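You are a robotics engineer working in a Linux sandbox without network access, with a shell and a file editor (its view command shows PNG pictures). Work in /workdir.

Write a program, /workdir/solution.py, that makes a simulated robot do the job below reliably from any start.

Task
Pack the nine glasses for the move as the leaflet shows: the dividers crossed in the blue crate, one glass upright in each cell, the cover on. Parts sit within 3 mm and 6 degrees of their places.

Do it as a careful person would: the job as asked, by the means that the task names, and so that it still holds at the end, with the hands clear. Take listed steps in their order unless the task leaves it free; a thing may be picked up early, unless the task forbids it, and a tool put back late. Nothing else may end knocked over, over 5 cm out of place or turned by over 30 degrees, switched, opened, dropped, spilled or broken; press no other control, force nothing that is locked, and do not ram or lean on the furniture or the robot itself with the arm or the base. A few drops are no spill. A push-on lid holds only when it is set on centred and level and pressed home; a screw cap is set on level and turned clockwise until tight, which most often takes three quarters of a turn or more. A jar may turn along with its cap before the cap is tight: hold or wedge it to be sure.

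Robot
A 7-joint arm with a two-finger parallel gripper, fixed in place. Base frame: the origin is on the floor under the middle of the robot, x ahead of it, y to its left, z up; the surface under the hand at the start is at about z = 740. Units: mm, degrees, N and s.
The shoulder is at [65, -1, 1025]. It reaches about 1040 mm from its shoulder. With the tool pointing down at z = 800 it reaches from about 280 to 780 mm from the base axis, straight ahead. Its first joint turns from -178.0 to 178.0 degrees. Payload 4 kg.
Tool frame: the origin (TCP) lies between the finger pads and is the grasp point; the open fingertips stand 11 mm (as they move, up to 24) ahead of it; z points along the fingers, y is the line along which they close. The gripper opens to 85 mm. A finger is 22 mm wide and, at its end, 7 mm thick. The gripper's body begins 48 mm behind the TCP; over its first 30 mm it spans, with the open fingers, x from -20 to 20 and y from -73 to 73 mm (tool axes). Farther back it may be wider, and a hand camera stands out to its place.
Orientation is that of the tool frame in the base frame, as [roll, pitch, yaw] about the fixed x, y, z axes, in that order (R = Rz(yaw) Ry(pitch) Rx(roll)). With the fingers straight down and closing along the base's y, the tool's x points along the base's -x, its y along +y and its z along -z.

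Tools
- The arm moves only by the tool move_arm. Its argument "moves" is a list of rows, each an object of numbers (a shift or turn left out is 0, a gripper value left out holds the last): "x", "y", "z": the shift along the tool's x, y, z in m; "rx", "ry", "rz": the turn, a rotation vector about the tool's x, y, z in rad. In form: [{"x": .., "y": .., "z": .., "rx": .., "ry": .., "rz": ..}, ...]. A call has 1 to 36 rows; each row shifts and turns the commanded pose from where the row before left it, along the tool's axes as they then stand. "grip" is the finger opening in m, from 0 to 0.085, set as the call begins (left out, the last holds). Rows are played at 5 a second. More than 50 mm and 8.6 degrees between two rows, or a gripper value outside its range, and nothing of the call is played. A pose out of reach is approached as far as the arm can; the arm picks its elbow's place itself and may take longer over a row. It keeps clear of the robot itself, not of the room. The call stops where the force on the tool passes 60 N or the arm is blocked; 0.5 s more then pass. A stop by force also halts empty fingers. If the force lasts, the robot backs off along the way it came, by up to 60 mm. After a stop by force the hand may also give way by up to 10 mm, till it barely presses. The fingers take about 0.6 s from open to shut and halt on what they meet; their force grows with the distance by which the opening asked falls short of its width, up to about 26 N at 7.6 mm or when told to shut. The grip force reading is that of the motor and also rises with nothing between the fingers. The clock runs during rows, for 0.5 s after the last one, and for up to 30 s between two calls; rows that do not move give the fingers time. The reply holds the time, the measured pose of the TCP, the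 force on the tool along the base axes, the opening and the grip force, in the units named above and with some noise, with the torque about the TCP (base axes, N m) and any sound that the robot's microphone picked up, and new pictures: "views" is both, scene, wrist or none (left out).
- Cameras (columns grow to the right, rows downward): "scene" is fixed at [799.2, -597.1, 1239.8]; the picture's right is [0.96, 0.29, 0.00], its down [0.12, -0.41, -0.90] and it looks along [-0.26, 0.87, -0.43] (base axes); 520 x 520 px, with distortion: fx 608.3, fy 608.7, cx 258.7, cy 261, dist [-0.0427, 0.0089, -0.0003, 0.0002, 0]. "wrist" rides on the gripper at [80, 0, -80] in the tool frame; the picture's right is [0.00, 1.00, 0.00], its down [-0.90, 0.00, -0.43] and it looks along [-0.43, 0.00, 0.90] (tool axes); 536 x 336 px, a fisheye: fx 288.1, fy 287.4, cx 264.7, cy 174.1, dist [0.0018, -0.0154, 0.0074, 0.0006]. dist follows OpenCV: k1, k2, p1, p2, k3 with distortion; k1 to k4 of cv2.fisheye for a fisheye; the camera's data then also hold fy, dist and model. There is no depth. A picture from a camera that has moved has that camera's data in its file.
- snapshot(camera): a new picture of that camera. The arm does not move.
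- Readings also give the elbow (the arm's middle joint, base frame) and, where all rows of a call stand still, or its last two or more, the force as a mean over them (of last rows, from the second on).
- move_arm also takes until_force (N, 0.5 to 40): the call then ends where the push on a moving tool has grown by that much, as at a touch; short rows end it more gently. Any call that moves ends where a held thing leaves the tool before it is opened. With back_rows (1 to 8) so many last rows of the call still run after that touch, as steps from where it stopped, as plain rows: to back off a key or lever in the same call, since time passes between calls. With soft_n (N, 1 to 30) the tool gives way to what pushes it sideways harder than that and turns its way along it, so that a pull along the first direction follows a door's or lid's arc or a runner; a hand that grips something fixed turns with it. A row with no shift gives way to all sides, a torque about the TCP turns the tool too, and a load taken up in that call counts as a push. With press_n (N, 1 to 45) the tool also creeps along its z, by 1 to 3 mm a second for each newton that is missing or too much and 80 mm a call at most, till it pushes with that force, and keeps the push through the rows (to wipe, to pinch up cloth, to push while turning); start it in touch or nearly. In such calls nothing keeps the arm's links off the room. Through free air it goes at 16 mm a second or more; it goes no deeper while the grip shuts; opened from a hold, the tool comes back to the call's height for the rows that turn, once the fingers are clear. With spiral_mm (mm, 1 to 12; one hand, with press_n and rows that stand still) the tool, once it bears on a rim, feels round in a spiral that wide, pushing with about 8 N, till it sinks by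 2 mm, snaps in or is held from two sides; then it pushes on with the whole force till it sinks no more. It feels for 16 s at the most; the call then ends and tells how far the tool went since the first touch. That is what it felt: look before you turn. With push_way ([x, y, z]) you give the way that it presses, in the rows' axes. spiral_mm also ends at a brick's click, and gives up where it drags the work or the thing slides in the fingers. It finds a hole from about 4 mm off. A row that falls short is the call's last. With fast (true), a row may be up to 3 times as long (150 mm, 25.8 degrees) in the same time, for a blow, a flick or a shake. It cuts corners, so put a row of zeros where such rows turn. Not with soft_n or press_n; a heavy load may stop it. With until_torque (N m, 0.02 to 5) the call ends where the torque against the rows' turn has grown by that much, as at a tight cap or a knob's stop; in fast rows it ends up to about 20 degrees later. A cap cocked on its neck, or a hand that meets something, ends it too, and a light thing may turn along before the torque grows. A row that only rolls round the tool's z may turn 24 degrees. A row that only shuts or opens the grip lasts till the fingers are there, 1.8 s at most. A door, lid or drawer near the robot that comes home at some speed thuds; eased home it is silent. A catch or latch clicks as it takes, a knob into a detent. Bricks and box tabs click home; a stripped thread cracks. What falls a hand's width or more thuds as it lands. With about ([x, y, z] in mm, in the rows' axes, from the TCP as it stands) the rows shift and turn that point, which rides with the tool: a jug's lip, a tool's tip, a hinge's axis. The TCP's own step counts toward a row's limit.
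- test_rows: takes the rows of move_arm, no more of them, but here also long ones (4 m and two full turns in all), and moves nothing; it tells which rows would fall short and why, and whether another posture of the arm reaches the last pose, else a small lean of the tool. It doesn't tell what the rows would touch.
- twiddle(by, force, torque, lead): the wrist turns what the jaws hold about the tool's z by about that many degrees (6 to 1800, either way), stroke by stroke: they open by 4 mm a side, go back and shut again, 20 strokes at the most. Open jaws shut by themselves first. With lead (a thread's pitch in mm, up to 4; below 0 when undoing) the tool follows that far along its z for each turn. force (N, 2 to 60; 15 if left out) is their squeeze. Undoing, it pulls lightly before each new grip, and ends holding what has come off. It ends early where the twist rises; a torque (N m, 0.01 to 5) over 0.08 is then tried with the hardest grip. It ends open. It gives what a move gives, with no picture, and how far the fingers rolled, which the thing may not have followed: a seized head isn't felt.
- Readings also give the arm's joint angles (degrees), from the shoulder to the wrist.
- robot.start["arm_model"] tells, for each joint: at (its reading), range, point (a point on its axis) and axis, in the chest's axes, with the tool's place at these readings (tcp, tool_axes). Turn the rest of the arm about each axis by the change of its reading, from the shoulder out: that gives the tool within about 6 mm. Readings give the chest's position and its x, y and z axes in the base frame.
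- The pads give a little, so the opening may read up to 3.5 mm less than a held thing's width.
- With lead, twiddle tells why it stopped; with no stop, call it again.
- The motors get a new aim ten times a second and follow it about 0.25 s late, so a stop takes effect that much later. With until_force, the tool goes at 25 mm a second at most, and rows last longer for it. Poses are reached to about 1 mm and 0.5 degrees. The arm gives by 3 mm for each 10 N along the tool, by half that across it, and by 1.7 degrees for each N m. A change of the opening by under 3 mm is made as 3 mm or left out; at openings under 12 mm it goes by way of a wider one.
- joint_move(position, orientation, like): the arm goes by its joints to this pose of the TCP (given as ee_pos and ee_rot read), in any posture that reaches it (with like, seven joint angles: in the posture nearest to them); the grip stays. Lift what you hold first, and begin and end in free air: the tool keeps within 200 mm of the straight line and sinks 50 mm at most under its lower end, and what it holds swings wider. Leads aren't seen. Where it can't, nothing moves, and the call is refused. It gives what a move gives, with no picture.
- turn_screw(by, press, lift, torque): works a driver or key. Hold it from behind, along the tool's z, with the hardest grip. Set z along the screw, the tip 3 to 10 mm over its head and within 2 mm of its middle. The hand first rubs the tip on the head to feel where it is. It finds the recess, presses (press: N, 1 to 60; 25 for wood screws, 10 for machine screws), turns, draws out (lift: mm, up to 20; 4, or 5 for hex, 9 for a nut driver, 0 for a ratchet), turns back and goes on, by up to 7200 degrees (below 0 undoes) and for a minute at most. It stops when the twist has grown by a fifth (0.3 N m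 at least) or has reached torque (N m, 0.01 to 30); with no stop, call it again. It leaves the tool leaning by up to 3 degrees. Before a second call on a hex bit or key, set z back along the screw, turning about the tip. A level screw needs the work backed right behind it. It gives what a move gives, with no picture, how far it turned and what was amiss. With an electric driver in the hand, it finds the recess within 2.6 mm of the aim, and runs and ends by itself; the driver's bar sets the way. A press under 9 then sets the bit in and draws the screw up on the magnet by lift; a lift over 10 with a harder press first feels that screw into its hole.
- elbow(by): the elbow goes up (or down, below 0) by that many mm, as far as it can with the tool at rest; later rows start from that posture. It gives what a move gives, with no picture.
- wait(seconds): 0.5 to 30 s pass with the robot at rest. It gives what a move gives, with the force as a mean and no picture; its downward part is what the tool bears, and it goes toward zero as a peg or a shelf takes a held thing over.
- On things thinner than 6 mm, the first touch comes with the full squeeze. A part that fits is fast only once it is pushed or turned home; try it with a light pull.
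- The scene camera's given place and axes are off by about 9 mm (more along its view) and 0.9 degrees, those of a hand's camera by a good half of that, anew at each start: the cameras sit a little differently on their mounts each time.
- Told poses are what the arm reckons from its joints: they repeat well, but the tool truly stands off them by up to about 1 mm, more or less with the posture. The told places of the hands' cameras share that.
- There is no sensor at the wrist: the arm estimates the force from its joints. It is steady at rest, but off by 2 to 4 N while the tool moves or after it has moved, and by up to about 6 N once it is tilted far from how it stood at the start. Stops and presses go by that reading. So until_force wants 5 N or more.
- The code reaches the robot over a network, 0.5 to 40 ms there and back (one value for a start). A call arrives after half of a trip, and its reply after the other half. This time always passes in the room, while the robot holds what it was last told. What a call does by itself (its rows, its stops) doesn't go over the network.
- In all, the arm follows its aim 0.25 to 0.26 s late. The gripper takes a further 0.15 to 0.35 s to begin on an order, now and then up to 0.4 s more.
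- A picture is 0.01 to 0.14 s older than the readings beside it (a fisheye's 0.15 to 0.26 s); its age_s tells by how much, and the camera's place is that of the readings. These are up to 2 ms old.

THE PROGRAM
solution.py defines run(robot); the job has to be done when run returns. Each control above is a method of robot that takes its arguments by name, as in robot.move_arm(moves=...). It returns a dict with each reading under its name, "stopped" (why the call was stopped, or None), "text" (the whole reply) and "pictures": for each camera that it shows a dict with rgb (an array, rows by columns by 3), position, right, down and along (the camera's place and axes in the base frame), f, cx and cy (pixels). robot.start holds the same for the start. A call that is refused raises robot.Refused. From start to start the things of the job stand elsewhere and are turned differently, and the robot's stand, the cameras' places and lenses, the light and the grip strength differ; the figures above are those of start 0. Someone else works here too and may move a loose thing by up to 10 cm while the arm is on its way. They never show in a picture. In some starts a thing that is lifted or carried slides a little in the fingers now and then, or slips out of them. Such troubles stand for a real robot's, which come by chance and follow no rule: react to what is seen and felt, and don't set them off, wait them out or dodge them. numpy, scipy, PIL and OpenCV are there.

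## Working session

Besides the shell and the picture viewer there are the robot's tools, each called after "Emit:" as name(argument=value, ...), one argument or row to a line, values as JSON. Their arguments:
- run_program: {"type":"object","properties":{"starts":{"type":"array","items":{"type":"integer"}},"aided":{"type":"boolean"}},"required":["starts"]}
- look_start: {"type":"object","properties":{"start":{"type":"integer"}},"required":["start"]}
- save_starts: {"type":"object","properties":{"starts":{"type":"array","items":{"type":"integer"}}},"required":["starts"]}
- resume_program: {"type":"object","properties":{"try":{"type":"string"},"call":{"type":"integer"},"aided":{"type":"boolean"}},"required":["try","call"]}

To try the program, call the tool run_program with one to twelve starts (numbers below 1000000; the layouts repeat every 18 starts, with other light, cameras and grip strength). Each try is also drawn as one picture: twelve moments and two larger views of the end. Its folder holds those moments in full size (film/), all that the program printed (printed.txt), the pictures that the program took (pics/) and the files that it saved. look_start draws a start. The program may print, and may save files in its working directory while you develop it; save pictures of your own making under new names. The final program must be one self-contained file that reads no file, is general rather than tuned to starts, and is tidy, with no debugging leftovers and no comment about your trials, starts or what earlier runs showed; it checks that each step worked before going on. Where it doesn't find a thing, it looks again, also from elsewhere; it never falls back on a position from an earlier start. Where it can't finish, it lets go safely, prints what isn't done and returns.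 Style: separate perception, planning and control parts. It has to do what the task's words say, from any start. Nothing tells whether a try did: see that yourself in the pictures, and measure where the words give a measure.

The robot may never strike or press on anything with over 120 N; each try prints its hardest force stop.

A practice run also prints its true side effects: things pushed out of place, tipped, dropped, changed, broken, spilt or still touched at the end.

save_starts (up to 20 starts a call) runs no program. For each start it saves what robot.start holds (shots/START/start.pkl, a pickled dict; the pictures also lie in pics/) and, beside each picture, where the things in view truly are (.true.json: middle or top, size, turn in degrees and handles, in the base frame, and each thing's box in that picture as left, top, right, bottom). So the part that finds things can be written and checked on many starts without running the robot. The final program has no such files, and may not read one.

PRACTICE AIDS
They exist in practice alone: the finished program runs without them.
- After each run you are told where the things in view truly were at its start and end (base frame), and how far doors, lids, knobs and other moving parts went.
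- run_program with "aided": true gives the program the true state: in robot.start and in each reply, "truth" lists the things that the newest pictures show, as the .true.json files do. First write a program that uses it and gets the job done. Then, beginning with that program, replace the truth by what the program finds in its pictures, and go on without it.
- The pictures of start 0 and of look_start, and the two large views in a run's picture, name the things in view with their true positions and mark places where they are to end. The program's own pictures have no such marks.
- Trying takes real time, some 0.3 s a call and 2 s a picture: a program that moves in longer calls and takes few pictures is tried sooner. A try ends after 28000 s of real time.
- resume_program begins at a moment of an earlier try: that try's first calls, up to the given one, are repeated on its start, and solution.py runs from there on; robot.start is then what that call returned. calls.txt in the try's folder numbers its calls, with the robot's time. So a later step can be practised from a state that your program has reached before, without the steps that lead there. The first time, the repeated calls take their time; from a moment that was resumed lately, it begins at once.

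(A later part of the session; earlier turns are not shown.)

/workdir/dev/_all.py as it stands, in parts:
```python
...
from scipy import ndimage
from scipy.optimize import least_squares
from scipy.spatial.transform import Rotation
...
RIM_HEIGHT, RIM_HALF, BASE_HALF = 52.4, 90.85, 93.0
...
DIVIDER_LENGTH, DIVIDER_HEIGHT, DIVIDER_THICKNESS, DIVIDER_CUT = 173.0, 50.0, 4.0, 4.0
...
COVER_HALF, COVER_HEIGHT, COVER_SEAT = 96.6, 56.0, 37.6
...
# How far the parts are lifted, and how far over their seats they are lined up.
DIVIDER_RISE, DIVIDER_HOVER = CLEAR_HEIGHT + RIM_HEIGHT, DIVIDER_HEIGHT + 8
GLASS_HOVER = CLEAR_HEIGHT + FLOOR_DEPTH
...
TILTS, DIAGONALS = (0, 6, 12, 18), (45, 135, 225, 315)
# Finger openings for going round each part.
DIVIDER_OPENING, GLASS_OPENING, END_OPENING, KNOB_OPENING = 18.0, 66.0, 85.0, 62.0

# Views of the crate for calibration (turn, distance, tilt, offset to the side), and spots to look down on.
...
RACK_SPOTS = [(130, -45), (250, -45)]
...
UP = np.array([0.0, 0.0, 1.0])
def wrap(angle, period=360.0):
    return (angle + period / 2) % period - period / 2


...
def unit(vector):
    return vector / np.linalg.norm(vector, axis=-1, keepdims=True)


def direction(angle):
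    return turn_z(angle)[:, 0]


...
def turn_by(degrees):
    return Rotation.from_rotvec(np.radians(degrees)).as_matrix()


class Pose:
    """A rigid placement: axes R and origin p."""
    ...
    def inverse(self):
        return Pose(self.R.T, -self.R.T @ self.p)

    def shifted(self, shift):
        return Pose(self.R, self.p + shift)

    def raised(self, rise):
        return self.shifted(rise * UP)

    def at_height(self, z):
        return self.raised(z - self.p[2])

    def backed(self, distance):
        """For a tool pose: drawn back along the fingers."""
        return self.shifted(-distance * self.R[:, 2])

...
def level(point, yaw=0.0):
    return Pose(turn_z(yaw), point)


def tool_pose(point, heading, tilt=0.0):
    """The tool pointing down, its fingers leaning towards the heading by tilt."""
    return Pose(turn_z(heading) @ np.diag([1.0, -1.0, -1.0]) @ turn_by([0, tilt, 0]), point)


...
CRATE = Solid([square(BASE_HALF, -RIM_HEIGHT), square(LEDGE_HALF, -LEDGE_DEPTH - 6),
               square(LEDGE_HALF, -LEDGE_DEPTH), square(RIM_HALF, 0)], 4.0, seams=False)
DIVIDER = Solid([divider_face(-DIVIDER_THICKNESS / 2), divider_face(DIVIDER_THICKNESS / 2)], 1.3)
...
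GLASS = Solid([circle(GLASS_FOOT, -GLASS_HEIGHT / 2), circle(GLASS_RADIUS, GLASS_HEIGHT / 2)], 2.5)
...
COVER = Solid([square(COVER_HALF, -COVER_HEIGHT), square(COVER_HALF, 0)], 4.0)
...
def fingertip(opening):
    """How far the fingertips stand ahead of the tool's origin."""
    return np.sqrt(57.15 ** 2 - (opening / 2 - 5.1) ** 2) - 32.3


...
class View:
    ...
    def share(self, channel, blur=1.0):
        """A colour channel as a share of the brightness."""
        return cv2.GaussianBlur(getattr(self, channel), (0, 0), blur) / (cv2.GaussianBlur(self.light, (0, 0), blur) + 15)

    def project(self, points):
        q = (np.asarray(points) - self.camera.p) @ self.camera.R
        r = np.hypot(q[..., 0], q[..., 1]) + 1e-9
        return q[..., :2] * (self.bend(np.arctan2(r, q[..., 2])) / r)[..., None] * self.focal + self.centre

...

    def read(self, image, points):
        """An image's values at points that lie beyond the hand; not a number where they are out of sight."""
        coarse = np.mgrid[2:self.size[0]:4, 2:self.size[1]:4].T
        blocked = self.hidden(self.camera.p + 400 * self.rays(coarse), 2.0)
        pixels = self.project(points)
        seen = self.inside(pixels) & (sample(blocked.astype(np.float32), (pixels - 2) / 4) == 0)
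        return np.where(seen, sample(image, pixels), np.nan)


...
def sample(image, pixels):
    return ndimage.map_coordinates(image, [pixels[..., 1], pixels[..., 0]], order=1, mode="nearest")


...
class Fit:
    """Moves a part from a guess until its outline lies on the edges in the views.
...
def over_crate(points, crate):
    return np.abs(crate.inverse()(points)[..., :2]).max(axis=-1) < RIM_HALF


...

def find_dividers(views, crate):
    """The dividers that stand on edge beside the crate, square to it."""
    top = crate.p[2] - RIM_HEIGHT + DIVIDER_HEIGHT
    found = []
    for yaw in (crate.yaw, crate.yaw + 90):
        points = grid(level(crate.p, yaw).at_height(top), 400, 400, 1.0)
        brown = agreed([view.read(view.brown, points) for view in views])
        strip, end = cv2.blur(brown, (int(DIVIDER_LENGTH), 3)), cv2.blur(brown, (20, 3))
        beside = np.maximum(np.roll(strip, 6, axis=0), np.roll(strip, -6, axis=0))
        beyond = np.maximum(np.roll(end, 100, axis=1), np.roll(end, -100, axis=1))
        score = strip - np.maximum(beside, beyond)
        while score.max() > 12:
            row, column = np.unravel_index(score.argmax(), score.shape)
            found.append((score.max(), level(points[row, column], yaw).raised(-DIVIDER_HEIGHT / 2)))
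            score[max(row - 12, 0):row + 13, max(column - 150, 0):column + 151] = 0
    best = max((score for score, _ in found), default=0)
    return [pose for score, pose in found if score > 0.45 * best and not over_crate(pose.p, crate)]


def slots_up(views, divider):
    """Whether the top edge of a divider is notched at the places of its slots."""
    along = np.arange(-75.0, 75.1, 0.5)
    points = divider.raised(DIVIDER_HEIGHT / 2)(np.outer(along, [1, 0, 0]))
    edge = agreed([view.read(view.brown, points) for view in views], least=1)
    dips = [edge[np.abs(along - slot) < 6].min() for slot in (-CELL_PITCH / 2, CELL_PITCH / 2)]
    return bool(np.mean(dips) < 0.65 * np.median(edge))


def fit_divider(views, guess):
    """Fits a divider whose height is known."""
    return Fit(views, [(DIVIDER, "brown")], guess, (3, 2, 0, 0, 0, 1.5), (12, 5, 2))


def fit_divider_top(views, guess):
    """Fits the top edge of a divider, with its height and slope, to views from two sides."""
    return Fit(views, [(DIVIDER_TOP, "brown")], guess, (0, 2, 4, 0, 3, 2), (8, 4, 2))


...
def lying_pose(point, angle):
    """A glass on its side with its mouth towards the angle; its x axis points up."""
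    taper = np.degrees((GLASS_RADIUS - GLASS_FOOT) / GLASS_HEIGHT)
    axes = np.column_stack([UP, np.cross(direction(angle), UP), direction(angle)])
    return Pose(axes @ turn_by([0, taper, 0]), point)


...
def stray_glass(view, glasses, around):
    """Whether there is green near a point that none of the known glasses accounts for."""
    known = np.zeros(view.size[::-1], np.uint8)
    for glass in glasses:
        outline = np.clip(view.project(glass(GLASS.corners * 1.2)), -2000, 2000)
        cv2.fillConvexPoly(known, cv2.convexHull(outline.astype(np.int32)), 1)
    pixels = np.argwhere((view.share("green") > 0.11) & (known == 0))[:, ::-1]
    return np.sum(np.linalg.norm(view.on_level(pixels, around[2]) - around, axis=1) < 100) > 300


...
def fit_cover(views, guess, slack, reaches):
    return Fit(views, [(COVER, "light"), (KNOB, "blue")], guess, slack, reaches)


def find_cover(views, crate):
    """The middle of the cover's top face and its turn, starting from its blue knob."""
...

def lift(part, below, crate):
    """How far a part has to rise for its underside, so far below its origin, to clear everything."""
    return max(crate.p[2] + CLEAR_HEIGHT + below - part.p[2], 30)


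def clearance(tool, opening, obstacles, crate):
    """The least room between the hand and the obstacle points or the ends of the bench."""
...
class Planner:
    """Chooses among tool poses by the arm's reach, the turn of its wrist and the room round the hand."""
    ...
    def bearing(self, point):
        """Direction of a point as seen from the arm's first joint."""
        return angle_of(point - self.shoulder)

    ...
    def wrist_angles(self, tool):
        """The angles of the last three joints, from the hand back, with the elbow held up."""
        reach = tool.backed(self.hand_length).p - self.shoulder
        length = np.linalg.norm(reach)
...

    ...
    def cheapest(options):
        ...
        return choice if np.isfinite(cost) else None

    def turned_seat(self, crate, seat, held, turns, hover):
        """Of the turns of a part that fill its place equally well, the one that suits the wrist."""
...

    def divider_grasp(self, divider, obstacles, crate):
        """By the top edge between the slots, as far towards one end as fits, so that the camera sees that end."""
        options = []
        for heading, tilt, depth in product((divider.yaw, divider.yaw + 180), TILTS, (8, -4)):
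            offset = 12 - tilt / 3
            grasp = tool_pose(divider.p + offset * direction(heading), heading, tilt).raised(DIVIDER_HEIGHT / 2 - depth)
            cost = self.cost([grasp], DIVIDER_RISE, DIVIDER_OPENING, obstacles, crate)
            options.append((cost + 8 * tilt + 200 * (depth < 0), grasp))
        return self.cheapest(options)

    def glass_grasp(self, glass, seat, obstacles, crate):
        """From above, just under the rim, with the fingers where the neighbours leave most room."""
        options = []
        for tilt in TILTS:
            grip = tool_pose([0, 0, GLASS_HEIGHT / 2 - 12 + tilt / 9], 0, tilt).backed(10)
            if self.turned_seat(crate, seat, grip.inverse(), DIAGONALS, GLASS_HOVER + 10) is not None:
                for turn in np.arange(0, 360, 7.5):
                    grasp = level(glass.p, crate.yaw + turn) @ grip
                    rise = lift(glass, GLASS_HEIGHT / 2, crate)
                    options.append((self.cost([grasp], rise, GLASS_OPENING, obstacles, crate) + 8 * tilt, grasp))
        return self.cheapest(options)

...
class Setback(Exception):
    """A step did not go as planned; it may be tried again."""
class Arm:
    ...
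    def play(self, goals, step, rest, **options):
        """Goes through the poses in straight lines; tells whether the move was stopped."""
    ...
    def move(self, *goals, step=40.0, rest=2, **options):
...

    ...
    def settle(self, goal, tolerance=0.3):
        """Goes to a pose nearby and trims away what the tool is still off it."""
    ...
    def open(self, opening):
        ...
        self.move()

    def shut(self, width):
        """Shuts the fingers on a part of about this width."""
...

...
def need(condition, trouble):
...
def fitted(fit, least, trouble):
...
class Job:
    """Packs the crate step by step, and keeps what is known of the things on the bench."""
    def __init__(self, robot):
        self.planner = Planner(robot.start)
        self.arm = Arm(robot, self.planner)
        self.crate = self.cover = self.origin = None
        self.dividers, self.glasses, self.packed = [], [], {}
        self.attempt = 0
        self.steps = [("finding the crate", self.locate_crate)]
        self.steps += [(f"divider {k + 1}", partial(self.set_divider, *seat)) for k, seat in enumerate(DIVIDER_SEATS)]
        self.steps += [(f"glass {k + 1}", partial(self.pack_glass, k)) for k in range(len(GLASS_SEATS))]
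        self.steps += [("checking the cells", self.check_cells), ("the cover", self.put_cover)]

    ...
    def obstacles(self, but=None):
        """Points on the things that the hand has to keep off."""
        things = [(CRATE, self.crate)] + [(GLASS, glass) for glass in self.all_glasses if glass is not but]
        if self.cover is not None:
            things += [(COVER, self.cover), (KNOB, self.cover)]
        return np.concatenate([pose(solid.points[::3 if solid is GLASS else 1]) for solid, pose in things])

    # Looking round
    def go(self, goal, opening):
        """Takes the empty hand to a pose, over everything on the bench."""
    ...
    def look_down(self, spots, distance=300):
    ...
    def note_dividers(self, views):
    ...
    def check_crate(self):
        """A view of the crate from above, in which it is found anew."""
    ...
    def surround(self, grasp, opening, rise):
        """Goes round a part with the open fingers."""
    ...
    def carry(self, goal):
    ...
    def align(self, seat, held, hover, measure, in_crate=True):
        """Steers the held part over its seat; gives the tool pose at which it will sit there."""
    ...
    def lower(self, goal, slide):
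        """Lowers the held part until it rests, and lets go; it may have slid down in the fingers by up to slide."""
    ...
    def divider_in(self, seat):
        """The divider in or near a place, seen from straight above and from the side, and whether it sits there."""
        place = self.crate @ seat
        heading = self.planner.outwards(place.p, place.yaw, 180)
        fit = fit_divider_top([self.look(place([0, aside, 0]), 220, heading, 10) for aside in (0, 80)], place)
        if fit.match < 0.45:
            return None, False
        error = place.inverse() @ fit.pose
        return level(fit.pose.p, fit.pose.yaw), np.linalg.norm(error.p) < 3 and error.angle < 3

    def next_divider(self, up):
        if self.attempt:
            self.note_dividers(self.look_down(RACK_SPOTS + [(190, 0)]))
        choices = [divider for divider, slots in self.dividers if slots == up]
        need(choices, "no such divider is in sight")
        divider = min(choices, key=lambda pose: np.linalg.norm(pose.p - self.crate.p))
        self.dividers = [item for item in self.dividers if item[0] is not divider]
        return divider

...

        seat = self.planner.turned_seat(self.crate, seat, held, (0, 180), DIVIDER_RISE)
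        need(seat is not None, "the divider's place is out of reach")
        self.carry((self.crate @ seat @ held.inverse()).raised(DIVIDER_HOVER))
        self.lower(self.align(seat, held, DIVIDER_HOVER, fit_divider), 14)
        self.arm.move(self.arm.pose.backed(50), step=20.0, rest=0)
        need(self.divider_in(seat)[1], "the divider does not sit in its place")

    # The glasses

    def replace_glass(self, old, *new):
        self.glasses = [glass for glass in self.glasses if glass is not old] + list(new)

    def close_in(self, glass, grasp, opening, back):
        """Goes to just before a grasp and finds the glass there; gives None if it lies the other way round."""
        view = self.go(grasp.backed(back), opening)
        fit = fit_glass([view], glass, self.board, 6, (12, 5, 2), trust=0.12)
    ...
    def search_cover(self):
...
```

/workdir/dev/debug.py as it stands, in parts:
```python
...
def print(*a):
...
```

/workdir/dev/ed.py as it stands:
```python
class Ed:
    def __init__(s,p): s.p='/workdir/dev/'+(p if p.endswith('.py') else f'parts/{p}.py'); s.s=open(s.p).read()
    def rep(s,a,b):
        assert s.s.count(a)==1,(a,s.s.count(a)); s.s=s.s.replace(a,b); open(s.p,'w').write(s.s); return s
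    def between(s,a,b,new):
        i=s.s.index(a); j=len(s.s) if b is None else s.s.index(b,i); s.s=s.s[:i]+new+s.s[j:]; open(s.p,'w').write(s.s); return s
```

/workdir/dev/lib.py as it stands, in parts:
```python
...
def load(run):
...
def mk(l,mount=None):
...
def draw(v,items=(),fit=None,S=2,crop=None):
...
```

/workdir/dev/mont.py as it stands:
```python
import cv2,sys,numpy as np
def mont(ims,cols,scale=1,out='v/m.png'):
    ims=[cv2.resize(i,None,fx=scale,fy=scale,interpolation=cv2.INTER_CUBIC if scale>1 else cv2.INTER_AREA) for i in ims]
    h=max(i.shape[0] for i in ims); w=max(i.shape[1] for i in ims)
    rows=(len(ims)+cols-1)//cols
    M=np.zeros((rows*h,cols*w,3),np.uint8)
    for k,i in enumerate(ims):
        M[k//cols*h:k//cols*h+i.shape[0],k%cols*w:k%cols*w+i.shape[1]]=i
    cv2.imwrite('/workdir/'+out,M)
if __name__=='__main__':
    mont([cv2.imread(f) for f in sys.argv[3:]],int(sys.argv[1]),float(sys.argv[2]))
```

```bash
cd /workdir/dev; cat > t_fallen.py <<'E'
from lib import *
import time
from scipy.optimize import differential_evolution
def covered(view, things):
    mask = np.zeros(view.size[::-1], np.uint8)
    for points in things:
        outline = np.clip(view.project(points), -2000, 2000)
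        cv2.fillConvexPoly(mask, cv2.convexHull(outline.astype(np.int32)), 1)
    return mask > 0
def find_fallen(views, crate, standing, others):
    face = np.array([(x,0,z) for x in np.linspace(-84,84,9) for z in np.linspace(-23,23,4)])
    worth = []
    for view in views:
        brown = np.clip(view.share("brown") / 0.2 - 0.75, 0, 1)
        known = covered(view, [d(DIVIDER.points*[1.02,1.6,1.04]) for d in standing])
        image = np.where(covered(view, others), 0, brown * np.where(known, 2.4, 3) - 2)
        worth.append(cv2.GaussianBlur(image.astype(np.float32), (0, 0), 1.0))
    def poses(values):
        R = crate.R @ Rotation.from_euler("ZYX", values[3:].T, degrees=True).as_matrix()
        return R, crate(values[:3].T) - (R[:, 2] @ DIVIDER.corners.T).min(axis=1, keepdims=True) * UP
    def cost(values):
        R, p = poses(values)
        points = face @ R.transpose(0, 2, 1) + p[:, None]
        facing = [0.5 + np.abs(np.sum(R[..., 1] * unit(p - view.camera.p), axis=1)) for view in views]
        return -np.mean(facing * np.mean([sample(image, view.project(points)) for view, image in zip(views, worth)], axis=2), axis=0)
    bounds = [(60, 340), (-100, 100), (-RIM_HEIGHT, 18 - RIM_HEIGHT), (55, 125), (-20, 20), (-100, 100)]
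    r = differential_evolution(cost, bounds, popsize=60, maxiter=120, tol=0, seed=SEED, polish=False, vectorized=True, updating="deferred", strategy='rand1bin', recombination=0.9, mutation=(0.3,0.7))
    R,p = poses(r.x[:,None]); return Pose(R[0],p[0]), r
SEED=int(sys.argv[1])
def ang(pose): return Rotation.from_matrix(pose.R).as_euler('ZYX',degrees=True)
ims=[]
for run in [f'012_start{k}' for k in range(36,46)]+['011_start23']:
    L=load(run); V=[mk(l) for l in (L[-5:] if '45' not in run and '23' not in run else L[-3:])]; c=Pose(*L[-1]['crate']); ci=c.inverse()
    T=[t for t in L[-1]['truth'] if 'divider' in t['name'] and ci(t['centre'])[0]>95]
    print(run,[(ci(t['centre']).round(1).tolist(), t['yaw'], t['tilt']) for t in T])
    st=[]
    for d in find_dividers(V[:3],c):
        f=fit_divider_top(V[:3],d); e=d.inverse()@f.pose
        ok=f.match>.3 and np.linalg.norm(e.p)<3 and e.angle<2.5
        if ok: st.append(d)
    cov=find_cover(V,c); fs=[]
    while len(st)<len(T):
        t0=time.time(); pose,r=find_fallen(V,c,st,[c(CRATE.points)]+([cov(COVER.points)] if cov else []))
        f=Fit(V,[(DIVIDER,'brown')],pose,(3,3,3,5,3,3),(6,3,2)); st.append(f.pose); fs.append(f)
        print('  DE',r.x,round(r.fun,2),'fit',ci(f.pose.p),ang(ci@f.pose),round(f.match,2),round(time.time()-t0,1),'s')
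    ims.append(draw(V[1],[(DIVIDER,f.pose) for f in fs],f.edges,S=2,crop=(130,10,400,260)))
mont(ims,4,0.7)
E
python t_fallen.py 0
```

```text
012_start36 [([139.4, -0.4, -10.5], 45.0, 0), ([174.8, -0.5, -26.5], 45.0, 0), ([205.9, -0.7, -26.5], 45.0, 180), ([237.0, -0.8, -26.5], 45.0, 180)]
  DE [138.25   0.07 -40.09  90.24   0.49   1.58] -0.76 fit [137.66   0.   -12.73] [90.26 -0.03 -0.02] 0.85 1.7 s
012_start37 [([239.9, -0.2, -11.2], 44.0, 180)]
  DE [240.55  -0.68 -38.33  89.54   0.2   -0.54] -0.77 fit [240.76  -0.58 -12.7 ] [89.55  0.03  0.11] 0.84 1.9 s
012_start38 [([199.0, -1.0, -10.3], 45.0, 180), ([236.5, -1.8, -26.3], 45.0, 180)]
  DE [198.29   0.35 -39.    89.79   0.66  -0.36] -0.79 fit [198.48   0.37 -13.  ] [89.81  0.01 -0.03] 0.8 1.7 s
012_start39 [([230.3, -0.4, -11.8], 45.0, 180)]
  DE [232.05  -1.11 -38.18  90.09   0.02  -0.52] -0.85 fit [232.03  -1.15 -12.78] [90.1  -0.05 -0.06] 0.82 1.8 s
012_start40 [([134.7, -0.5, -10.8], 45.0, 0), ([172.1, -1.2, -26.8], 45.0, 0), ([203.3, -1.1, -26.8], 45.0, 180), ([234.4, -1.1, -26.8], 45.0, 180)]
  DE [136.42   0.17 -38.53  89.62   0.15   0.7 ] -0.74 fit [135.92   0.06 -13.21] [89.63 -0.11 -0.55] 0.81 1.7 s
012_start41 [([216.4, -0.3, -33.4], 45.0, 90)]
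  DE [215.87   0.35 -39.84  89.98  -0.42 -90.05] -1.4 fit [215.83  -0.31 -35.26] [ 90.06  -0.31 -88.59] 0.73 1.7 s
012_start42 [([181.2, 1.0, -33.9], 45.0, 90), ([236.4, 1.0, -26.9], 45.0, 180)]
  DE [180.64   0.22 -39.87  89.68  -0.38  90.1 ] -1.4 fit [180.47   0.01 -35.39] [89.61 -0.06 89.14] 0.74 1.7 s
012_start43 [([231.4, -0.1, -10.7], 45.0, 180)]
  DE [230.74   0.36 -38.11  90.07   0.22   0.25] -0.87 fit [230.68   0.26 -12.86] [89.98  0.04  0.06] 0.81 1.7 s
012_start44 [([162.2, 1.1, -14.9], 45.0, 37), ([175.6, 0.3, -26.9], 45.0, 3), ([205.3, 0.3, -26.9], 45.0, 180), ([236.4, 0.2, -26.9], 45.0, 180)]
  DE [168.89   0.88 -48.13  90.27   0.35 -79.47] -1.02 fit [170.4   -1.88 -38.5 ] [ 89.99  -0.05 -83.32] 0.42 1.7 s
  DE [181.59   1.51 -47.9   89.38  -3.98 -78.08] -0.44 fit [187.76  -0.53 -33.97] [ 89.52  -1.92 -53.67] 0.19 1.8 s
012_start45 [([141.4, 0.6, -18.9], 46.0, 7), ([173.2, -0.2, -27.9], 45.0, 0), ([203.6, -0.9, -27.9], 45.0, 180), ([234.7, -0.9, -27.9], 45.0, 180)]
  DE [141.77   1.61 -44.64  90.49   0.13  -2.86] -0.6 fit [142.15   0.44 -19.42] [90.67  6.49 -2.54] 0.84 1.4 s
011_start23 [([176.9, 0.8, -34.5], 42.0, 90)]
  DE [176.39   1.29 -45.48  87.29  -0.48  88.67] -1.46 fit [176.26   0.36 -35.48] [87.25 -0.24 89.55] 0.82 1.5 s
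```

```bash
cd /workdir/dev; cat t_plan.py; ls ../shots | tr '\n' ' '; tail -30 ../runs/011_start23/out.txt | cut -c1-200; cat ../runs/012_start41/out.txt | tail -12 | cut -c1-200
```

```text
from lib import *
import json,time
tl=lambda g:int(round(np.degrees(np.arccos(min(1,-g.R[2,2])))))
for k in map(int,sys.argv[1:] or range(18)):
    s=pickle.load(open(f'/workdir/shots/{k}/start.pkl','rb')); P=Planner(s); T={}
    for f in glob.glob(f'/workdir/shots/{k}/pics/*.true.json'):
        j=json.load(open(f)); j=j if isinstance(j,list) else j.get('things',j)
        for t in j: T[(t['name'],tuple(t['centre']))]=t
    T=list(T.values()); ds=sorted([t['centre'] for t in T if 'divider' in t['name']]); C=level(np.array(ds[0])-143*direction(-45),-45).at_height(804.4)
    class R: start=s
    J=Job(R); J.crate=C; cv=[t for t in T if 'cover' in t['name']][0]; J.cover=level(cv['centre'],cv['yaw']).raised(14)
    J.glasses=[level(t['centre']) if t['tilt']<45 else lying_pose(t['centre'],132) for t in T if 'juice' in t['name']]
    g=P.cover_grasp(J.cover,C); seat=P.turned_seat(C,COVER_PLACE,g.inverse()@J.cover,(0,90,180,270),COVER_HOVER)
    dv=[]
    for d,(st,_) in zip(ds,DIVIDER_SEATS):
        D=level(d,45); gr=P.divider_grasp(D,J.obstacles(),C)
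        dv.append(None if gr is None else (tl(gr),int(gr.p[2]),P.turned_seat(C,st,gr.inverse()@D,(0,180),DIVIDER_RISE) is not None))
    out=[f'{k} C {C.p[:2].round()} n {len(J.glasses)} covertilt {tl(g)} {seat is not None} div',dv,'\n    ']
    seats=list(GLASS_SEATS); rooms=[]; t0=time.time()
    while J.glasses:
        for gl in sorted(J.glasses,key=lambda p:(not stands(p),np.linalg.norm(p.p-C.p))):
            sit=J.obstacles(but=gl),C
            if stands(gl):
                g=P.glass_grasp(gl,seats[0],*sit)
                if g: rooms.append(f'{int(clearance(g,66,*sit))}/{tl(g)}'); J.replace_glass(gl); J.packed[len(seats)]=C@seats.pop(0); break
            elif pl:=P.standing_up(gl,*sit): rooms.append('S'); J.replace_glass(gl,pl[1]); break
            elif pl:=P.bringing_over(gl,*sit):
                rooms.append(f'B{pl[1]:.0f}/{tl(pl[0])} turn {P.wrist_turn(pl[0]):.0f} to {C.inverse()(pl[2].p)[:2].round()} {angle_of(pl[2].R[:,2]):.0f}'); J.replace_glass(gl,pl[2]); break
        else: rooms.append('STUCK'); break
    print(*out,*rooms,' t',round(time.time()-t0,1))
0 1 10 11 12 13 14 15 16 17 2 3 4 5 6 7 8 9     #85 call 279 set_divider/next_divider/look_down/look/go 
    #86 call 281 set_divider/next_divider/look_down/look/go 
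    #87 call 283 set_divider/next_divider/look_down/look/go 
divider 4: no such divider is in sight
    #88 call 285 set_divider/check_crate/look_down/look/go 
    #89 call 287 set_divider/divider_in/look/go JOINTS [16.2, 25.7, -37.3, 110.6, 25.2, 41.1, -21.9] model [ 0.  37.7  1.7]
    #90 call 289 set_divider/divider_in/look/go 
      top 0.01 [ 0.  -4.3 -4.6] 1.1
    #91 call 291 set_divider/next_divider/look_down/look/go 
    #92 call 293 set_divider/next_divider/look_down/look/go JOINTS [-49.5, 21.9, -56.8, 105.5, 2.0, 42.9, 41.7] model [27.  47.4 68.1]
    #93 call 295 set_divider/next_divider/look_down/look/go JOINTS [-37.3, 19.7, -55.0, 106.9, 4.9, 39.9, 29.0] model [23.2 42.8 54.5]
divider 4: no such divider is in sight
    #94 call 297 set_divider/check_crate/look_down/look/go 
    #95 call 299 set_divider/divider_in/look/go JOINTS [22.3, 31.0, -34.3, 100.9, 25.8, 45.1, -23.2] model [ 0.2 41.6  0.8]
    #96 call 301 set_divider/divider_in/look/go 
      top 0.03 [0.  4.  7.9] 2.8
    #97 call 303 set_divider/next_divider/look_down/look/go 
    #98 call 305 set_divider/next_divider/look_down/look/go JOINTS [-37.0, 24.8, -52.6, 100.8, 7.2, 42.7, 31.3] model [24.6 46.  59.1]
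    #99 call 307 set_divider/next_divider/look_down/look/go JOINTS [-24.1, 22.9, -48.8, 101.4, 9.5, 40.4, 20.1] model [20.5 42.1 46.2]
divider 4: no such divider is in sight
    #100 call 309 set_divider/check_crate/look_down/look/go 
    #101 call 311 set_divider/divider_in/look/go JOINTS [20.1, 26.8, -40.1, 109.7, 28.2, 42.4, -30.1] model [ 1.1 38.1  4.9]
    #102 call 313 set_divider/divider_in/look/go 
      top 0.01 [-0.   1.4  5.9] 1.4
    #103 call 315 set_divider/next_divider/look_down/look/go 
    #104 call 317 set_divider/next_divider/look_down/look/go JOINTS [-51.6, 20.2, -63.1, 109.5, 3.7, 40.9, 36.0] model [26.7 45.2 64.3]
    #105 call 319 set_divider/next_divider/look_down/look/go JOINTS [-36.5, 17.2, -58.6, 110.3, 5.9, 37.8, 23.3] model [21.6 40.2 48.7]
divider 4: no such divider is in sight
Not done: divider 4, glass 1, glass 2, glass 3, glass 4, glass 5, glass 6, glass 7, glass 8, glass 9, checking the cells, the cover
time 462.4 j7 140.5 pics 106
    #29 call 108 set_divider/go 
      fit 0.89 [the divider has moved] in crate [235.5   0.4 -27.4] up [0. 0.] - truth [-1.1  1.  -1. ] tilt 180
    call 110 t=175.4 set_divider/surround p=[560.4, 136.1, 792.1] F=[2.1, 1.2, 1.1] op=17.6 stop=None 
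DROP 4 39 -8 3
    #30 call 119 set_divider/drop_carry/look_down/look/go 
    #31 call 121 set_divider/drop_carry/look_down/look/go 
    #32 call 123 set_divider/drop_carry/look_down/look/go 
    #33 call 125 set_divider/drop_carry/look/go 
    #34 call 127 set_divider/drop_carry/look/go 
[([1.0, 30.0, -21.0], -45.0, 0), ([1.0, -29.0, -21.0], -45.0, 0), ([30.0, 1.0, -21.0], 45.0, 180), ([216.0, -0.0, -33.0], 45.0, 90)]
Not done: divider 4, glass 1, glass 2, glass 3, glass 4, glass 5, glass 6, glass 7, glass 8, glass 9, checking the cells, the cover
time 205.7 j7 136.2 pics 35
```

```bash
cd /workdir/dev; python - <<'E'
from ed import Ed
Ed('head').rep("import least_squares","import differential_evolution, least_squares")
Ed('consts').rep("""DIVIDER_OPENING, GLASS_OPENING, END_OPENING, KNOB_OPENING = 18.0, 66.0, 85.0, 62.0
""","""DIVIDER_OPENING, FLAT_OPENING, GLASS_OPENING, END_OPENING, KNOB_OPENING = 18.0, 66.0, 66.0, 85.0, 62.0

# How far a fallen divider is laid over the cover's edge, so that a finger can get under it.
OVERHANG = 19.0
""")
Ed('camera').rep('''    def read(self, image, points):''','''    def covered(self, bodies):
        """The part of the picture that convex bodies take up, each given by points on it."""
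        mask = np.zeros(self.size[::-1], np.uint8)
        for points in bodies:
            outline = np.clip(self.project(points), -2000, 2000)
            cv2.fillConvexPoly(mask, cv2.convexHull(outline.astype(np.int32)), 1)
        return mask > 0

    def read(self, image, points):''')
Ed('glasses').between("    known = np.zeros(view.size","    return np.sum(np.linalg.norm(view.on_level",'''    known = view.covered(glass(GLASS.corners * 1.2) for glass in glasses)
    pixels = np.argwhere((view.share("green") > 0.11) & ~known)[:, ::-1]
''')
e=Ed('dividers')
e.rep('''def find_dividers(views, crate):''','''def slant(divider):
    """How far a divider has tipped over from standing on its edge, in degrees."""
    return np.degrees(np.arcsin(min(abs(divider.R[2, 1]), 1.0)))


def find_dividers(views, crate):''')
e.rep('''def slots_up(views, divider):''','''def find_stray_divider(views, near, others, crate):
    """A divider in any attitude near a pose: the one that best accounts for the brown that the others leave."""
    face = np.array(list(product(np.linspace(-84, 84, 9), [0], np.linspace(-23, 23, 4))))
    bodies = [crate(CRATE.points)] + [other(DIVIDER.points * [1.02, 1.6, 1.04]) for other in others]
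    gains = []
    for view in views:
        brown = np.clip(view.share("brown") / 0.2 - 0.75, 0, 1) * (view.share("green") > -0.2)
        gains.append(ndimage.gaussian_filter(brown * np.where(view.covered(bodies), 2.4, 3.0) - 2, 1.0))

    def placed(values):
        """Axes and middles for columns of x, y, height of the lowest corner, yaw, pitch and roll."""
        axes = Rotation.from_euler("ZYX", values[3:].T, degrees=True).as_matrix()
        return axes, values[:3].T - (axes[:, 2] @ DIVIDER.corners.T).min(axis=1, keepdims=True) * UP

    def cost(values):
        axes, middles = placed(values)
        points = face @ axes.transpose(0, 2, 1) + middles[:, None]
        facing = [0.5 + np.abs(np.sum(axes[..., 1] * unit(middles - view.camera.p), axis=1)) for view in views]
        gain = [sample(image, view.project(points)).mean(axis=1) for view, image in zip(views, gains)]
        return -np.mean(np.multiply(facing, gain), axis=0)

    middle = np.array([*near.p[:2], crate.p[2] - 30, near.yaw, 0, 0])
    reach = np.array([120, 120, 35, 60, 20, 100])
    best = differential_evolution(cost, list(zip(middle - reach, middle + reach)), strategy="rand1bin", maxiter=200,
                                  popsize=80, tol=0, mutation=(0.3, 0.7), recombination=0.9, seed=0, polish=False,
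                                  updating="deferred", vectorized=True)
    axes, middles = placed(best.x[:, None])
    fit = Fit(views, [(DIVIDER, "brown")], Pose(axes[0], middles[0]), (3, 3, 3, 5, 3, 3), (6, 3, 2))
    known = over_crate(fit.pose.p, crate) or any(np.linalg.norm(fit.pose.p - other.p) < 6 for other in others)
    return fit.pose if fit.match > 0.5 and not known else None


def slots_up(views, divider):''')
e.rep('''    points = divider.raised(DIVIDER_HEIGHT / 2)(np.outer(along, [1, 0, 0]))
''','''    points = divider(np.outer(along, [1, 0, 0]) + (DIVIDER_HEIGHT / 2 - slant(divider) / 10) * UP)
''')
e.rep('''def fit_divider_top(''','''def fit_flat_divider(views, guess):
    return Fit(views, [(DIVIDER, "brown")], guess, (3, 0.5, 3, 0, 2, 0), (12, 5, 2))


def fit_divider_top(''')
E
cat > t_fallen.py <<'E'
from lib import *
import time
def ang(pose): return Rotation.from_matrix(pose.R).as_euler('ZYX',degrees=True)
ims=[]
for run in [f'012_start{k}' for k in range(36,46)]+['011_start23']:
    L=load(run); V=[mk(l) for l in (L[-5:-2] if '45' not in run and '23' not in run else L[-3:])]; c=Pose(*L[-1]['crate']); ci=c.inverse()
    T=[t for t in L[-1]['truth'] if 'divider' in t['name'] and ci(t['centre'])[0]>95]
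    st=[level(t['centre'],45).at_height(c.p[2]-27.4) for t in T if t['centre'][2]==777]
    T=[t for t in T if t['centre'][2]!=777]
    print(run,[(ci(t['centre']).round(1).tolist(), t['yaw'], t['tilt']) for t in T],len(st),end=' ')
    near=level(T[0]['centre'],45).shifted([20,-20,0])
    t0=time.time(); p=find_stray_divider(V,near,st,c)
    if p is None: print(None); continue
    print('fit',ci(p.p),ang(ci@p),slots_up(V,p),round(time.time()-t0,1),'s', 'again',find_stray_divider(V,near,st+[p],c))
    ims.append(draw(V[1],[(DIVIDER,p)],S=2,crop=(130,10,400,260)))
mont(ims,4,0.7)
E
python t_fallen.py 0
```

```text
012_start36 [([139.4, -0.4, -10.5], 45.0, 0)] 3 fit [137.52   0.09 -12.86] [90.24 -0.07 -0.12] True 3.3 s again None
012_start37 [([239.9, -0.2, -11.2], 44.0, 180)] 0 fit [240.9   -0.59 -12.83] [89.5   0.08  0.22] False 2.9 s again None
012_start38 [([199.0, -1.0, -10.3], 45.0, 180)] 1 fit [198.39   0.77 -13.59] [89.82  0.17 -0.19] False 3.4 s again None
012_start39 [([230.3, -0.4, -11.8], 45.0, 180)] 0 fit [232.05  -1.06 -12.85] [90.15 -0.04 -0.07] False 3.2 s again None
012_start40 [([134.7, -0.5, -10.8], 45.0, 0)] 3 fit [136.11   0.05 -12.9 ] [89.66 -0.04 -0.57] True 2.8 s again None
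012_start41 [([216.4, -0.3, -33.4], 45.0, 90)] 0 fit [215.64  -0.39 -35.42] [ 90.04  -0.41 -88.24] False 2.8 s again None
012_start42 [([181.2, 1.0, -33.9], 45.0, 90)] 1 fit [180.46  -0.09 -35.94] [89.62 -0.3  89.54] True 2.8 s again None
012_start43 [([231.4, -0.1, -10.7], 45.0, 180)] 0 fit [230.63   0.67 -12.83] [89.95 -0.03  0.13] False 3.2 s again None
012_start44 [([162.2, 1.1, -14.9], 45.0, 37)] 3 fit [161.6    0.2  -17.27] [89.98 -0.45 37.52] True 4.3 s again None
012_start45 [([141.4, 0.6, -18.9], 46.0, 7)] 3 fit [142.15   0.45 -19.49] [90.68  6.59 -2.54] True 3.4 s again None
011_start23 [([176.9, 0.8, -34.5], 42.0, 90)] 0 fit [176.26   0.36 -35.48] [87.25 -0.24 89.54] True 4.2 s again None
```

```bash
cd /workdir/dev; python - <<'E'
from ed import Ed
e=Ed('plan')
e.rep('''

def lift(part''','''
# A divider that lies on its face, in a frame whose z points up and whose y points to the divider's top edge.
FLAT = Pose(turn_by([-90, 0, 0]), np.zeros(3))


def lying_frame(divider, flip):
    """That frame for a fallen divider; flipped, its other long edge counts as the top."""
    y, z = divider.R[:, 2] * (-1 if flip else 1), divider.R[:, 1] * np.sign(divider.R[2, 1])
    return Pose(np.column_stack([np.cross(y, z), y, z]), divider.p)


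def lift(part''')
e.between("    def divider_grasp(","    def glass_grasp(",'''    def divider_grasp(self, divider, obstacles, crate, opening=DIVIDER_OPENING, depths=(8, -4, -12)):
        """By the top edge between the slots, as far towards one end as fits, so that the camera sees that end."""
        options = []
        for heading, tilt, depth in product((0, 180), TILTS, depths):
            point = (12 - tilt / 3) * direction(heading) + (DIVIDER_HEIGHT / 2 - depth) * UP
            grasp = divider @ tool_pose(point, heading, tilt)
            cost = self.cost([grasp], DIVIDER_RISE, opening, obstacles, crate)
            options.append((cost + 8 * tilt - 25 * depth, grasp))
        return self.cheapest(options)

    def righting(self, divider, obstacles, crate):
        """For a divider that leans on another: a way over that one's top on which the fingers tip it upright."""
        upright = level(divider([0, 0, -DIVIDER_HEIGHT / 2]), divider.yaw).raised(DIVIDER_HEIGHT / 2)
        grasp = self.divider_grasp(upright, obstacles, crate, depths=(-14,))
        if grasp is None:
            return None
        tips = grasp(np.array([(11, 0, fingertip(DIVIDER_OPENING)), (-11, 0, fingertip(DIVIDER_OPENING))]))
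        lowest = grasp.p[2] - tips[:, 2].min() + crate.p[2] - RIM_HEIGHT + DIVIDER_HEIGHT + 1.5
        swings = [DIVIDER_HEIGHT * (unit(UP + s * (divider.R[:, 2] - UP)) - UP) for s in np.linspace(1, 0, 5)]
        return [grasp.shifted(swing).at_height(max(grasp.p[2] + swing[2], lowest)) for swing in swings]

    def scooping(self, flat, cover, obstacles, crate):
        """For a divider that overhangs the cover: a grasp with one finger under it, and how it will sit in the hand."""
        spot = cover.inverse()(flat([0, DIVIDER_HEIGHT / 2 - OVERHANG + 5, 0]))
        if spot[2] < -5 or np.abs(spot[:2]).max() < COVER_HALF:
            return None
        options = []
        for slope in (30, 40):
            edge = flat @ Pose(turn_by([slope - 90, 0, 0]), [0, DIVIDER_HEIGHT / 2, -DIVIDER_THICKNESS / 2])
            taken = edge @ level([0, 2.5 - FLAT_OPENING / 2, -DIVIDER_HEIGHT / 2])
            if grasp := self.divider_grasp(taken, obstacles, crate, FLAT_OPENING, depths=(-8,)):
                cost = self.cost([grasp, grasp.backed(60)], 20, FLAT_OPENING, obstacles, crate)
                options.append((cost + 5 * slope, (grasp, grasp.inverse() @ taken)))
        return self.cheapest(options)

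    def laying_out(self, flat, cover, obstacles, crate):
        """For a fallen divider: a grasp across its long edges, and a place for it on an edge of the cover."""
        spot = [0, COVER_HALF + OVERHANG - DIVIDER_HEIGHT / 2, DIVIDER_THICKNESS / 2]
        places = [cover @ level(np.zeros(3), side) @ level(np.add(spot, [shift, 0, 0]))
                  for side, shift in product((0, 90, 180, 270), (0, -35, 35))]
        places = [place for place in places if self.scooping(place, cover, obstacles, crate)]
        options = []
        for place, heading, tilt in product(places, (0, 180), range(0, 45, 6)):
            tip = [0, 0, 11 * np.sin(np.radians(tilt)) - DIVIDER_THICKNESS / 2 - 0.5 - tilt / 12]
            grip = tool_pose(tip, heading, tilt).backed(fingertip(DIVIDER_HEIGHT))
            cost = max(self.cost([flat @ grip], lift(flat, 5, crate), FLAT_OPENING, obstacles, crate),
                       self.cost([place @ grip], 45, FLAT_OPENING, obstacles, crate))
            options.append((cost + 8 * tilt + np.linalg.norm(place.p - cover.p), (flat @ grip, place)))
        return self.cheapest(options)

''')
e=Ed('job')
e.rep("self.crate = self.cover = self.origin = None","self.crate = self.cover = self.origin = self.last_divider = None")
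e.rep('''        things = [(CRATE, self.crate)] + [(GLASS, glass) for glass in self.all_glasses if glass is not but]
''','''        things = [(CRATE, self.crate)] + [(GLASS, glass) for glass in self.all_glasses]
        things += [(DIVIDER, divider) for divider, _ in self.dividers]
''')
e.rep('''        return np.concatenate([pose(solid.points[::3 if solid is GLASS else 1]) for solid, pose in things])
''','''        return np.concatenate([pose(solid.points[::3 if solid in (GLASS, DIVIDER) else 1])
                               for solid, pose in things if pose is not but])
''')
e.rep("        return level(fit.pose.p, fit.pose.yaw), np","        return fit.pose, np")
e.between("    def next_divider(","    # The glasses",'''    def recount_dividers(self):
        """Looks for a divider in any attitude where the last one was handled, or else surveys the rack anew."""
        near = self.last_divider or self.crate @ level([*np.mean(RACK_SPOTS, axis=0), 0], 90)
        x, y, _ = self.crate.inverse()(near.p)
        views = self.look_down([(x - 110, y - 45), (x, y), (x + 110, y - 45)], 260)
        stray = find_stray_divider(views, near, [divider for divider, _ in self.dividers], self.crate)
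        if stray is None:
            self.note_dividers(self.look_down(RACK_SPOTS + [(190, 0)]))
        else:
            self.dividers.append((stray, slots_up(views, stray)))

    def choose_divider(self, divider):
        self.dividers = [item for item in self.dividers if item[0] is not divider]
        self.last_divider = divider

    def take_divider(self, up):
        """Takes a standing divider, or else brings a fallen one a step on; gives how it sits in the hand, if it does."""
        for divider, slots in sorted(self.dividers, key=lambda item: (slant(item[0]) > 8,
                                                                      np.linalg.norm(item[0].p - self.crate.p))):
            around = self.obstacles(but=divider), self.crate
            if slant(divider) <= 8:
                if slots == up and (grasp := self.planner.divider_grasp(divider, *around)):
                    self.choose_divider(divider)
                    return self.grip_divider(divider, grasp, up)
            elif slant(divider) < 55:
                if way := self.planner.righting(divider, *around):
                    self.choose_divider(divider)
                    return self.right_divider(way)
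            else:
                flat = lying_frame(divider, flip=slots != up)
                self.search_cover()
                if plan := self.planner.scooping(flat, self.cover, self.obstacles(but=divider), self.crate):
                    self.choose_divider(divider)
                    return self.scoop_divider(flat @ FLAT, *plan)
                if plan := self.planner.laying_out(flat, self.cover, self.obstacles(but=divider), self.crate):
                    self.choose_divider(divider)
                    return self.lay_out_divider(flat @ FLAT, *plan)
        raise Setback("no divider that can be taken is in sight")

    def grip_divider(self, divider, grasp, up):
        """Takes a standing divider and sets it level, which frees it if it was wedged."""
        view = self.go(grasp.backed(90), DIVIDER_OPENING)
        seen = fitted(fit_divider([view], divider), 0.6, "the divider has moved")
        need(slots_up([view], seen) == up, "the divider's slots point the wrong way")
        self.surround(seen @ divider.inverse() @ grasp, DIVIDER_OPENING, DIVIDER_RISE)
        self.arm.shut(DIVIDER_THICKNESS)
        held = self.arm.pose.inverse() @ seen
        self.arm.move(level(seen.p, seen.yaw).raised(DIVIDER_LENGTH / 2 * abs(seen.R[2, 0])) @ held.inverse(), step=10.0)
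        return held

    def right_divider(self, way):
        """Tips a leaning divider upright and leaves it standing."""
        self.go(way[0].backed(50), DIVIDER_OPENING)
        self.surround(way[0], DIVIDER_OPENING, 0)
        need(not self.arm.play(way[1:], 3.0, 1, until_force=8), "the divider does not tip upright")
        self.arm.shut(DIVIDER_THICKNESS)
        self.arm.open(DIVIDER_OPENING)
        self.arm.move(self.arm.pose.backed(50), step=20.0)
        self.recount_dividers()

    def take_flat(self, divider, grasp, rise):
        """Goes round a divider that lies on its face."""
        view = self.go(grasp.backed(60), FLAT_OPENING)
        seen = fitted(fit_flat_divider([view], divider), 0.4, "the divider has moved")
        self.surround(seen @ divider.inverse() @ grasp, FLAT_OPENING, rise)

    def lay_out_divider(self, divider, grasp, place):
        """Lays a fallen divider on the cover so that its top edge overhangs."""
        self.take_flat(divider, grasp, lift(divider, 5, self.crate))
        self.arm.shut(DIVIDER_HEIGHT)
        goal = place @ FLAT @ divider.inverse() @ grasp
        self.carry(goal.raised(45))
        seen = fitted(fit_cover([self.arm.view()], self.cover, (4, 4, 0, 0, 0, 3), (12, 5, 2)), 0.4, "the cover has moved")
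        self.last_divider = place
        goal = seen @ self.cover.inverse() @ goal
        self.arm.settle(goal.raised(15))
        self.lower(goal, 10)
        self.arm.move(self.arm.pose.backed(50), step=20.0)
        self.recount_dividers()

    def scoop_divider(self, divider, grasp, held):
        """Lifts the overhanging edge of a divider on one finger until the other meets it."""
        self.take_flat(divider, grasp, 70)
        self.arm.move(self.arm.pose.raised(6), step=3.0)
        self.arm.shut(DIVIDER_THICKNESS)
        return held

    def fetch_divider(self, up):
        for _ in range(4):
            if held := self.take_divider(up):
                return held
        raise Setback("the divider does not come to stand")

    def set_divider(self, seat, up):
        divider = None
        if self.attempt:
            self.check_crate()
            divider, seated = self.divider_in(seat)
            if seated:
                return
            if divider is None:
                self.recount_dividers()
        if divider is None:
            held = self.fetch_divider(up)
        else:
            grasp = self.planner.divider_grasp(divider, self.obstacles(), self.crate)
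            need(grasp is not None, "there is no room to take the divider again")
            held = self.grip_divider(divider, grasp, up)

        seat = self.planner.turned_seat(self.crate, seat, held, (0, 180), DIVIDER_RISE)
        need(seat is not None, "the divider's place is out of reach")
        self.carry((self.crate @ seat @ held.inverse()).raised(DIVIDER_HOVER))
        self.lower(self.align(seat, held, DIVIDER_HOVER, fit_divider), 14)
        self.arm.move(self.arm.pose.backed(50), step=20.0, rest=0)
        need(self.divider_in(seat)[1], "the divider does not sit in its place")

''')
Ed('consts').rep("DIVIDER_HEIGHT + 8","DIVIDER_HEIGHT + 10")
E
cat > t_flat.py <<'E'
from lib import *
import json,time
tl=lambda g:int(round(np.degrees(np.arccos(min(1,-g.R[2,2])))))
for k in map(int,sys.argv[1:] or range(18)):
    s=pickle.load(open(f'/workdir/shots/{k}/start.pkl','rb')); P=Planner(s); T={}
    for f in glob.glob(f'/workdir/shots/{k}/pics/*.true.json'):
        j=json.load(open(f)); j=j if isinstance(j,list) else j.get('things',j)
        for t in j: T[(t['name'],tuple(t['centre']))]=t
    T=list(T.values()); ds=sorted([t['centre'] for t in T if 'divider' in t['name']]); C=level(np.array(ds[0])-143*direction(-45),-45).at_height(804.4)
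    class R: start=s
    J=Job(R); J.crate=C; cv=[t for t in T if 'cover' in t['name']][0]; J.cover=level(cv['centre'],cv['yaw']).raised(14)
    J.glasses=[level(t['centre']) if t['tilt']<45 else lying_pose(t['centre'],132) for t in T if 'juice' in t['name']]
    D=[level(d,45) for d in ds]; dv=[]
    for i in range(4):
        J.dividers=[(d,True) for d in D[i:]]; gr=P.divider_grasp(D[i],J.obstacles(but=D[i]),C); dv.append(gr and (tl(gr),int(gr.p[2])))
    print(k,'cover',C.inverse()(J.cover.p)[:2].round(),round(wrap(J.cover.yaw-C.yaw,90)),'R',int(np.linalg.norm(J.cover.p[:2]-[60,0])),dv,end=' | '); t0=time.time()
    for u,keep,yaw in ((149,2,90),(149,2,-90),(211,4,90)):
        J.dividers=[(d,True) for d in D[keep:]]; flat=C@level([u,0,-34.4],yaw); ob=J.obstacles()
        pl=P.laying_out(flat,J.cover,ob,C)
        if pl is None: print('NONE',end=' | '); continue
        g,h=P.scooping(pl[1],J.cover,ob,C)
        print(f'tilt {tl(pl[0])} side {wrap(pl[1].yaw+90-P.bearing(pl[1].p)):.0f} scoop {tl(g)} {P.wrist_angles(g).round().astype(int)} room {clearance(g,66,ob,C):.0f}',end=' | ')
    print(round(time.time()-t0,1))
E
python t_flat.py
```

```text
0 cover [377.  25.] 21 R 733 [(0, 794), (0, 794), (0, 794), (0, 794)] | tilt 0 side 150 scoop 50 [ 52  35 105] room 6 | tilt 0 side 150 scoop 50 [ 52  35 105] room 6 | tilt 6 side 150 scoop 60 [117  51 109] room 13 | 4.3
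1 cover [395. -34.] 26 R 812 [(6, 794), (6, 794), (12, 794), (18, 806)] | NONE | NONE | NONE | 1.6
2 cover [376. -80.] -12 R 668 [(0, 794), (0, 794), (0, 794), (0, 794)] | tilt 0 side -131 scoop 60 [59 57 87] room 14 | tilt 0 side -131 scoop 60 [59 57 87] room 14 | tilt 0 side 127 scoop 60 [54 60 81] room 14 | 6.1
3 cover [404. -28.] -41 R 763 [(0, 794), (0, 794), (0, 794), (0, 794)] | tilt 0 side -164 scoop 62 [126  51 108] room 13 | tilt 0 side -164 scoop 62 [126  51 108] room 13 | tilt 0 side -164 scoop 62 [126  51 108] room 13 | 2.9
4 cover [398.  36.] 9 R 685 [(0, 794), (0, 794), (0, 794), (0, 794)] | tilt 0 side 137 scoop 50 [48 44 86] room 6 | tilt 0 side 137 scoop 50 [48 44 86] room 6 | tilt 0 side 137 scoop 60 [62 54 96] room 14 | 4.6
5 cover [393.   4.] 28 R 625 [(0, 794), (0, 794), (0, 794), (0, 794)] | tilt 0 side 156 scoop 51 [120  45 104] room 5 | tilt 0 side 156 scoop 51 [120  45 104] room 5 | tilt 6 side 156 scoop 61 [103  58 111] room 13 | 3.3
6 cover [410. -49.] 35 R 705 [(0, 794), (0, 794), (0, 794), (0, 794)] | tilt 0 side 170 scoop 52 [132  41 110] room 12 | tilt 0 side 170 scoop 52 [132  41 110] room 12 | tilt 0 side 170 scoop 52 [132  41 110] room 15 | 1.6
7 cover [407. -23.] -4 R 685 [(0, 794), (0, 794), (0, 794), (0, 794)] | tilt 0 side 124 scoop 50 [38 54 68] room 8 | tilt 0 side 124 scoop 50 [38 54 68] room 8 | tilt 0 side 124 scoop 60 [49 62 77] room 14 | 4.8
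8 cover [427. -69.] 36 R 716 [(0, 794), (0, 794), (0, 794), (0, 794)] | tilt 6 side 85 scoop 62 [40 83 61] room 13 | tilt 6 side 85 scoop 62 [40 83 61] room 13 | tilt 6 side 85 scoop 62 [40 83 61] room 13 | 0.8
9 cover [384.  28.] -12 R 780 [(0, 794), (0, 794), (0, 794), (0, 794)] | tilt 6 side 125 scoop 50 [27 56 64] room 6 | tilt 6 side -138 scoop 60 [51 51 94] room 14 | tilt 6 side -138 scoop 60 [51 51 94] room 14 | 4.2
10 cover [386.  -8.] 18 R 719 [(0, 794), (0, 794), (0, 794), (0, 794)] | tilt 0 side 156 scoop 50 [127  37 108] room 5 | tilt 0 side 156 scoop 50 [127  37 108] room 5 | tilt 6 side 156 scoop 61 [119  53 108] room 13 | 3.3
11 cover [407. -43.] -9 R 778 [(0, 794), (0, 794), (6, 794), (12, 794)] | tilt 6 side 125 scoop 50 [27 56 64] room 8 | tilt 6 side -138 scoop 60 [51 51 94] room 14 | tilt 6 side 125 scoop 60 [39 62 75] room 14 | 3.3
12 cover [429.  35.] 3 R 820 [(0, 794), (0, 794), (0, 794), (0, 794)] | NONE | NONE | tilt 18 side 144 scoop 60 [49 46 99] room 14 | 2.9
13 cover [413. -33.] -17 R 718 [(0, 794), (0, 794), (0, 794), (0, 794)] | tilt 0 side -151 scoop 60 [114  51 111] room 13 | tilt 0 side -151 scoop 60 [114  51 111] room 13 | tilt 0 side 110 scoop 60 [37 76 63] room 14 | 3.0
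14 cover [390. -42.] -33 R 803 [(6, 794), (6, 794), (12, 794), (18, 794)] | tilt 12 side 101 scoop 51 [25 70 55] room 3 | NONE | tilt 12 side 101 scoop 61 [28 76 64] room 13 | 1.7
15 cover [378.  25.] -7 R 699 [(0, 794), (0, 794), (0, 794), (0, 794)] | tilt 0 side -136 scoop 60 [59 54 93] room 14 | tilt 0 side -136 scoop 60 [59 54 93] room 14 | tilt 0 side -136 scoop 60 [59 54 93] room 14 | 4.0
16 cover [422.  37.] -34 R 738 [(0, 794), (0, 794), (0, 794), (0, 794)] | tilt 0 side -165 scoop 62 [121  52 111] room 13 | tilt 0 side -165 scoop 62 [121  52 111] room 13 | tilt 0 side -165 scoop 62 [121  52 111] room 13 | 3.6
17 cover [439. -47.] -36 R 620 [(0, 794), (0, 794), (0, 794), (0, 794)] | tilt 0 side 94 scoop 60 [38 90 54] room 14 | tilt 0 side -166 scoop 52 [120  47 109] room 15 | tilt 0 side 94 scoop 60 [38 90 54] room 14 | 3.1
```

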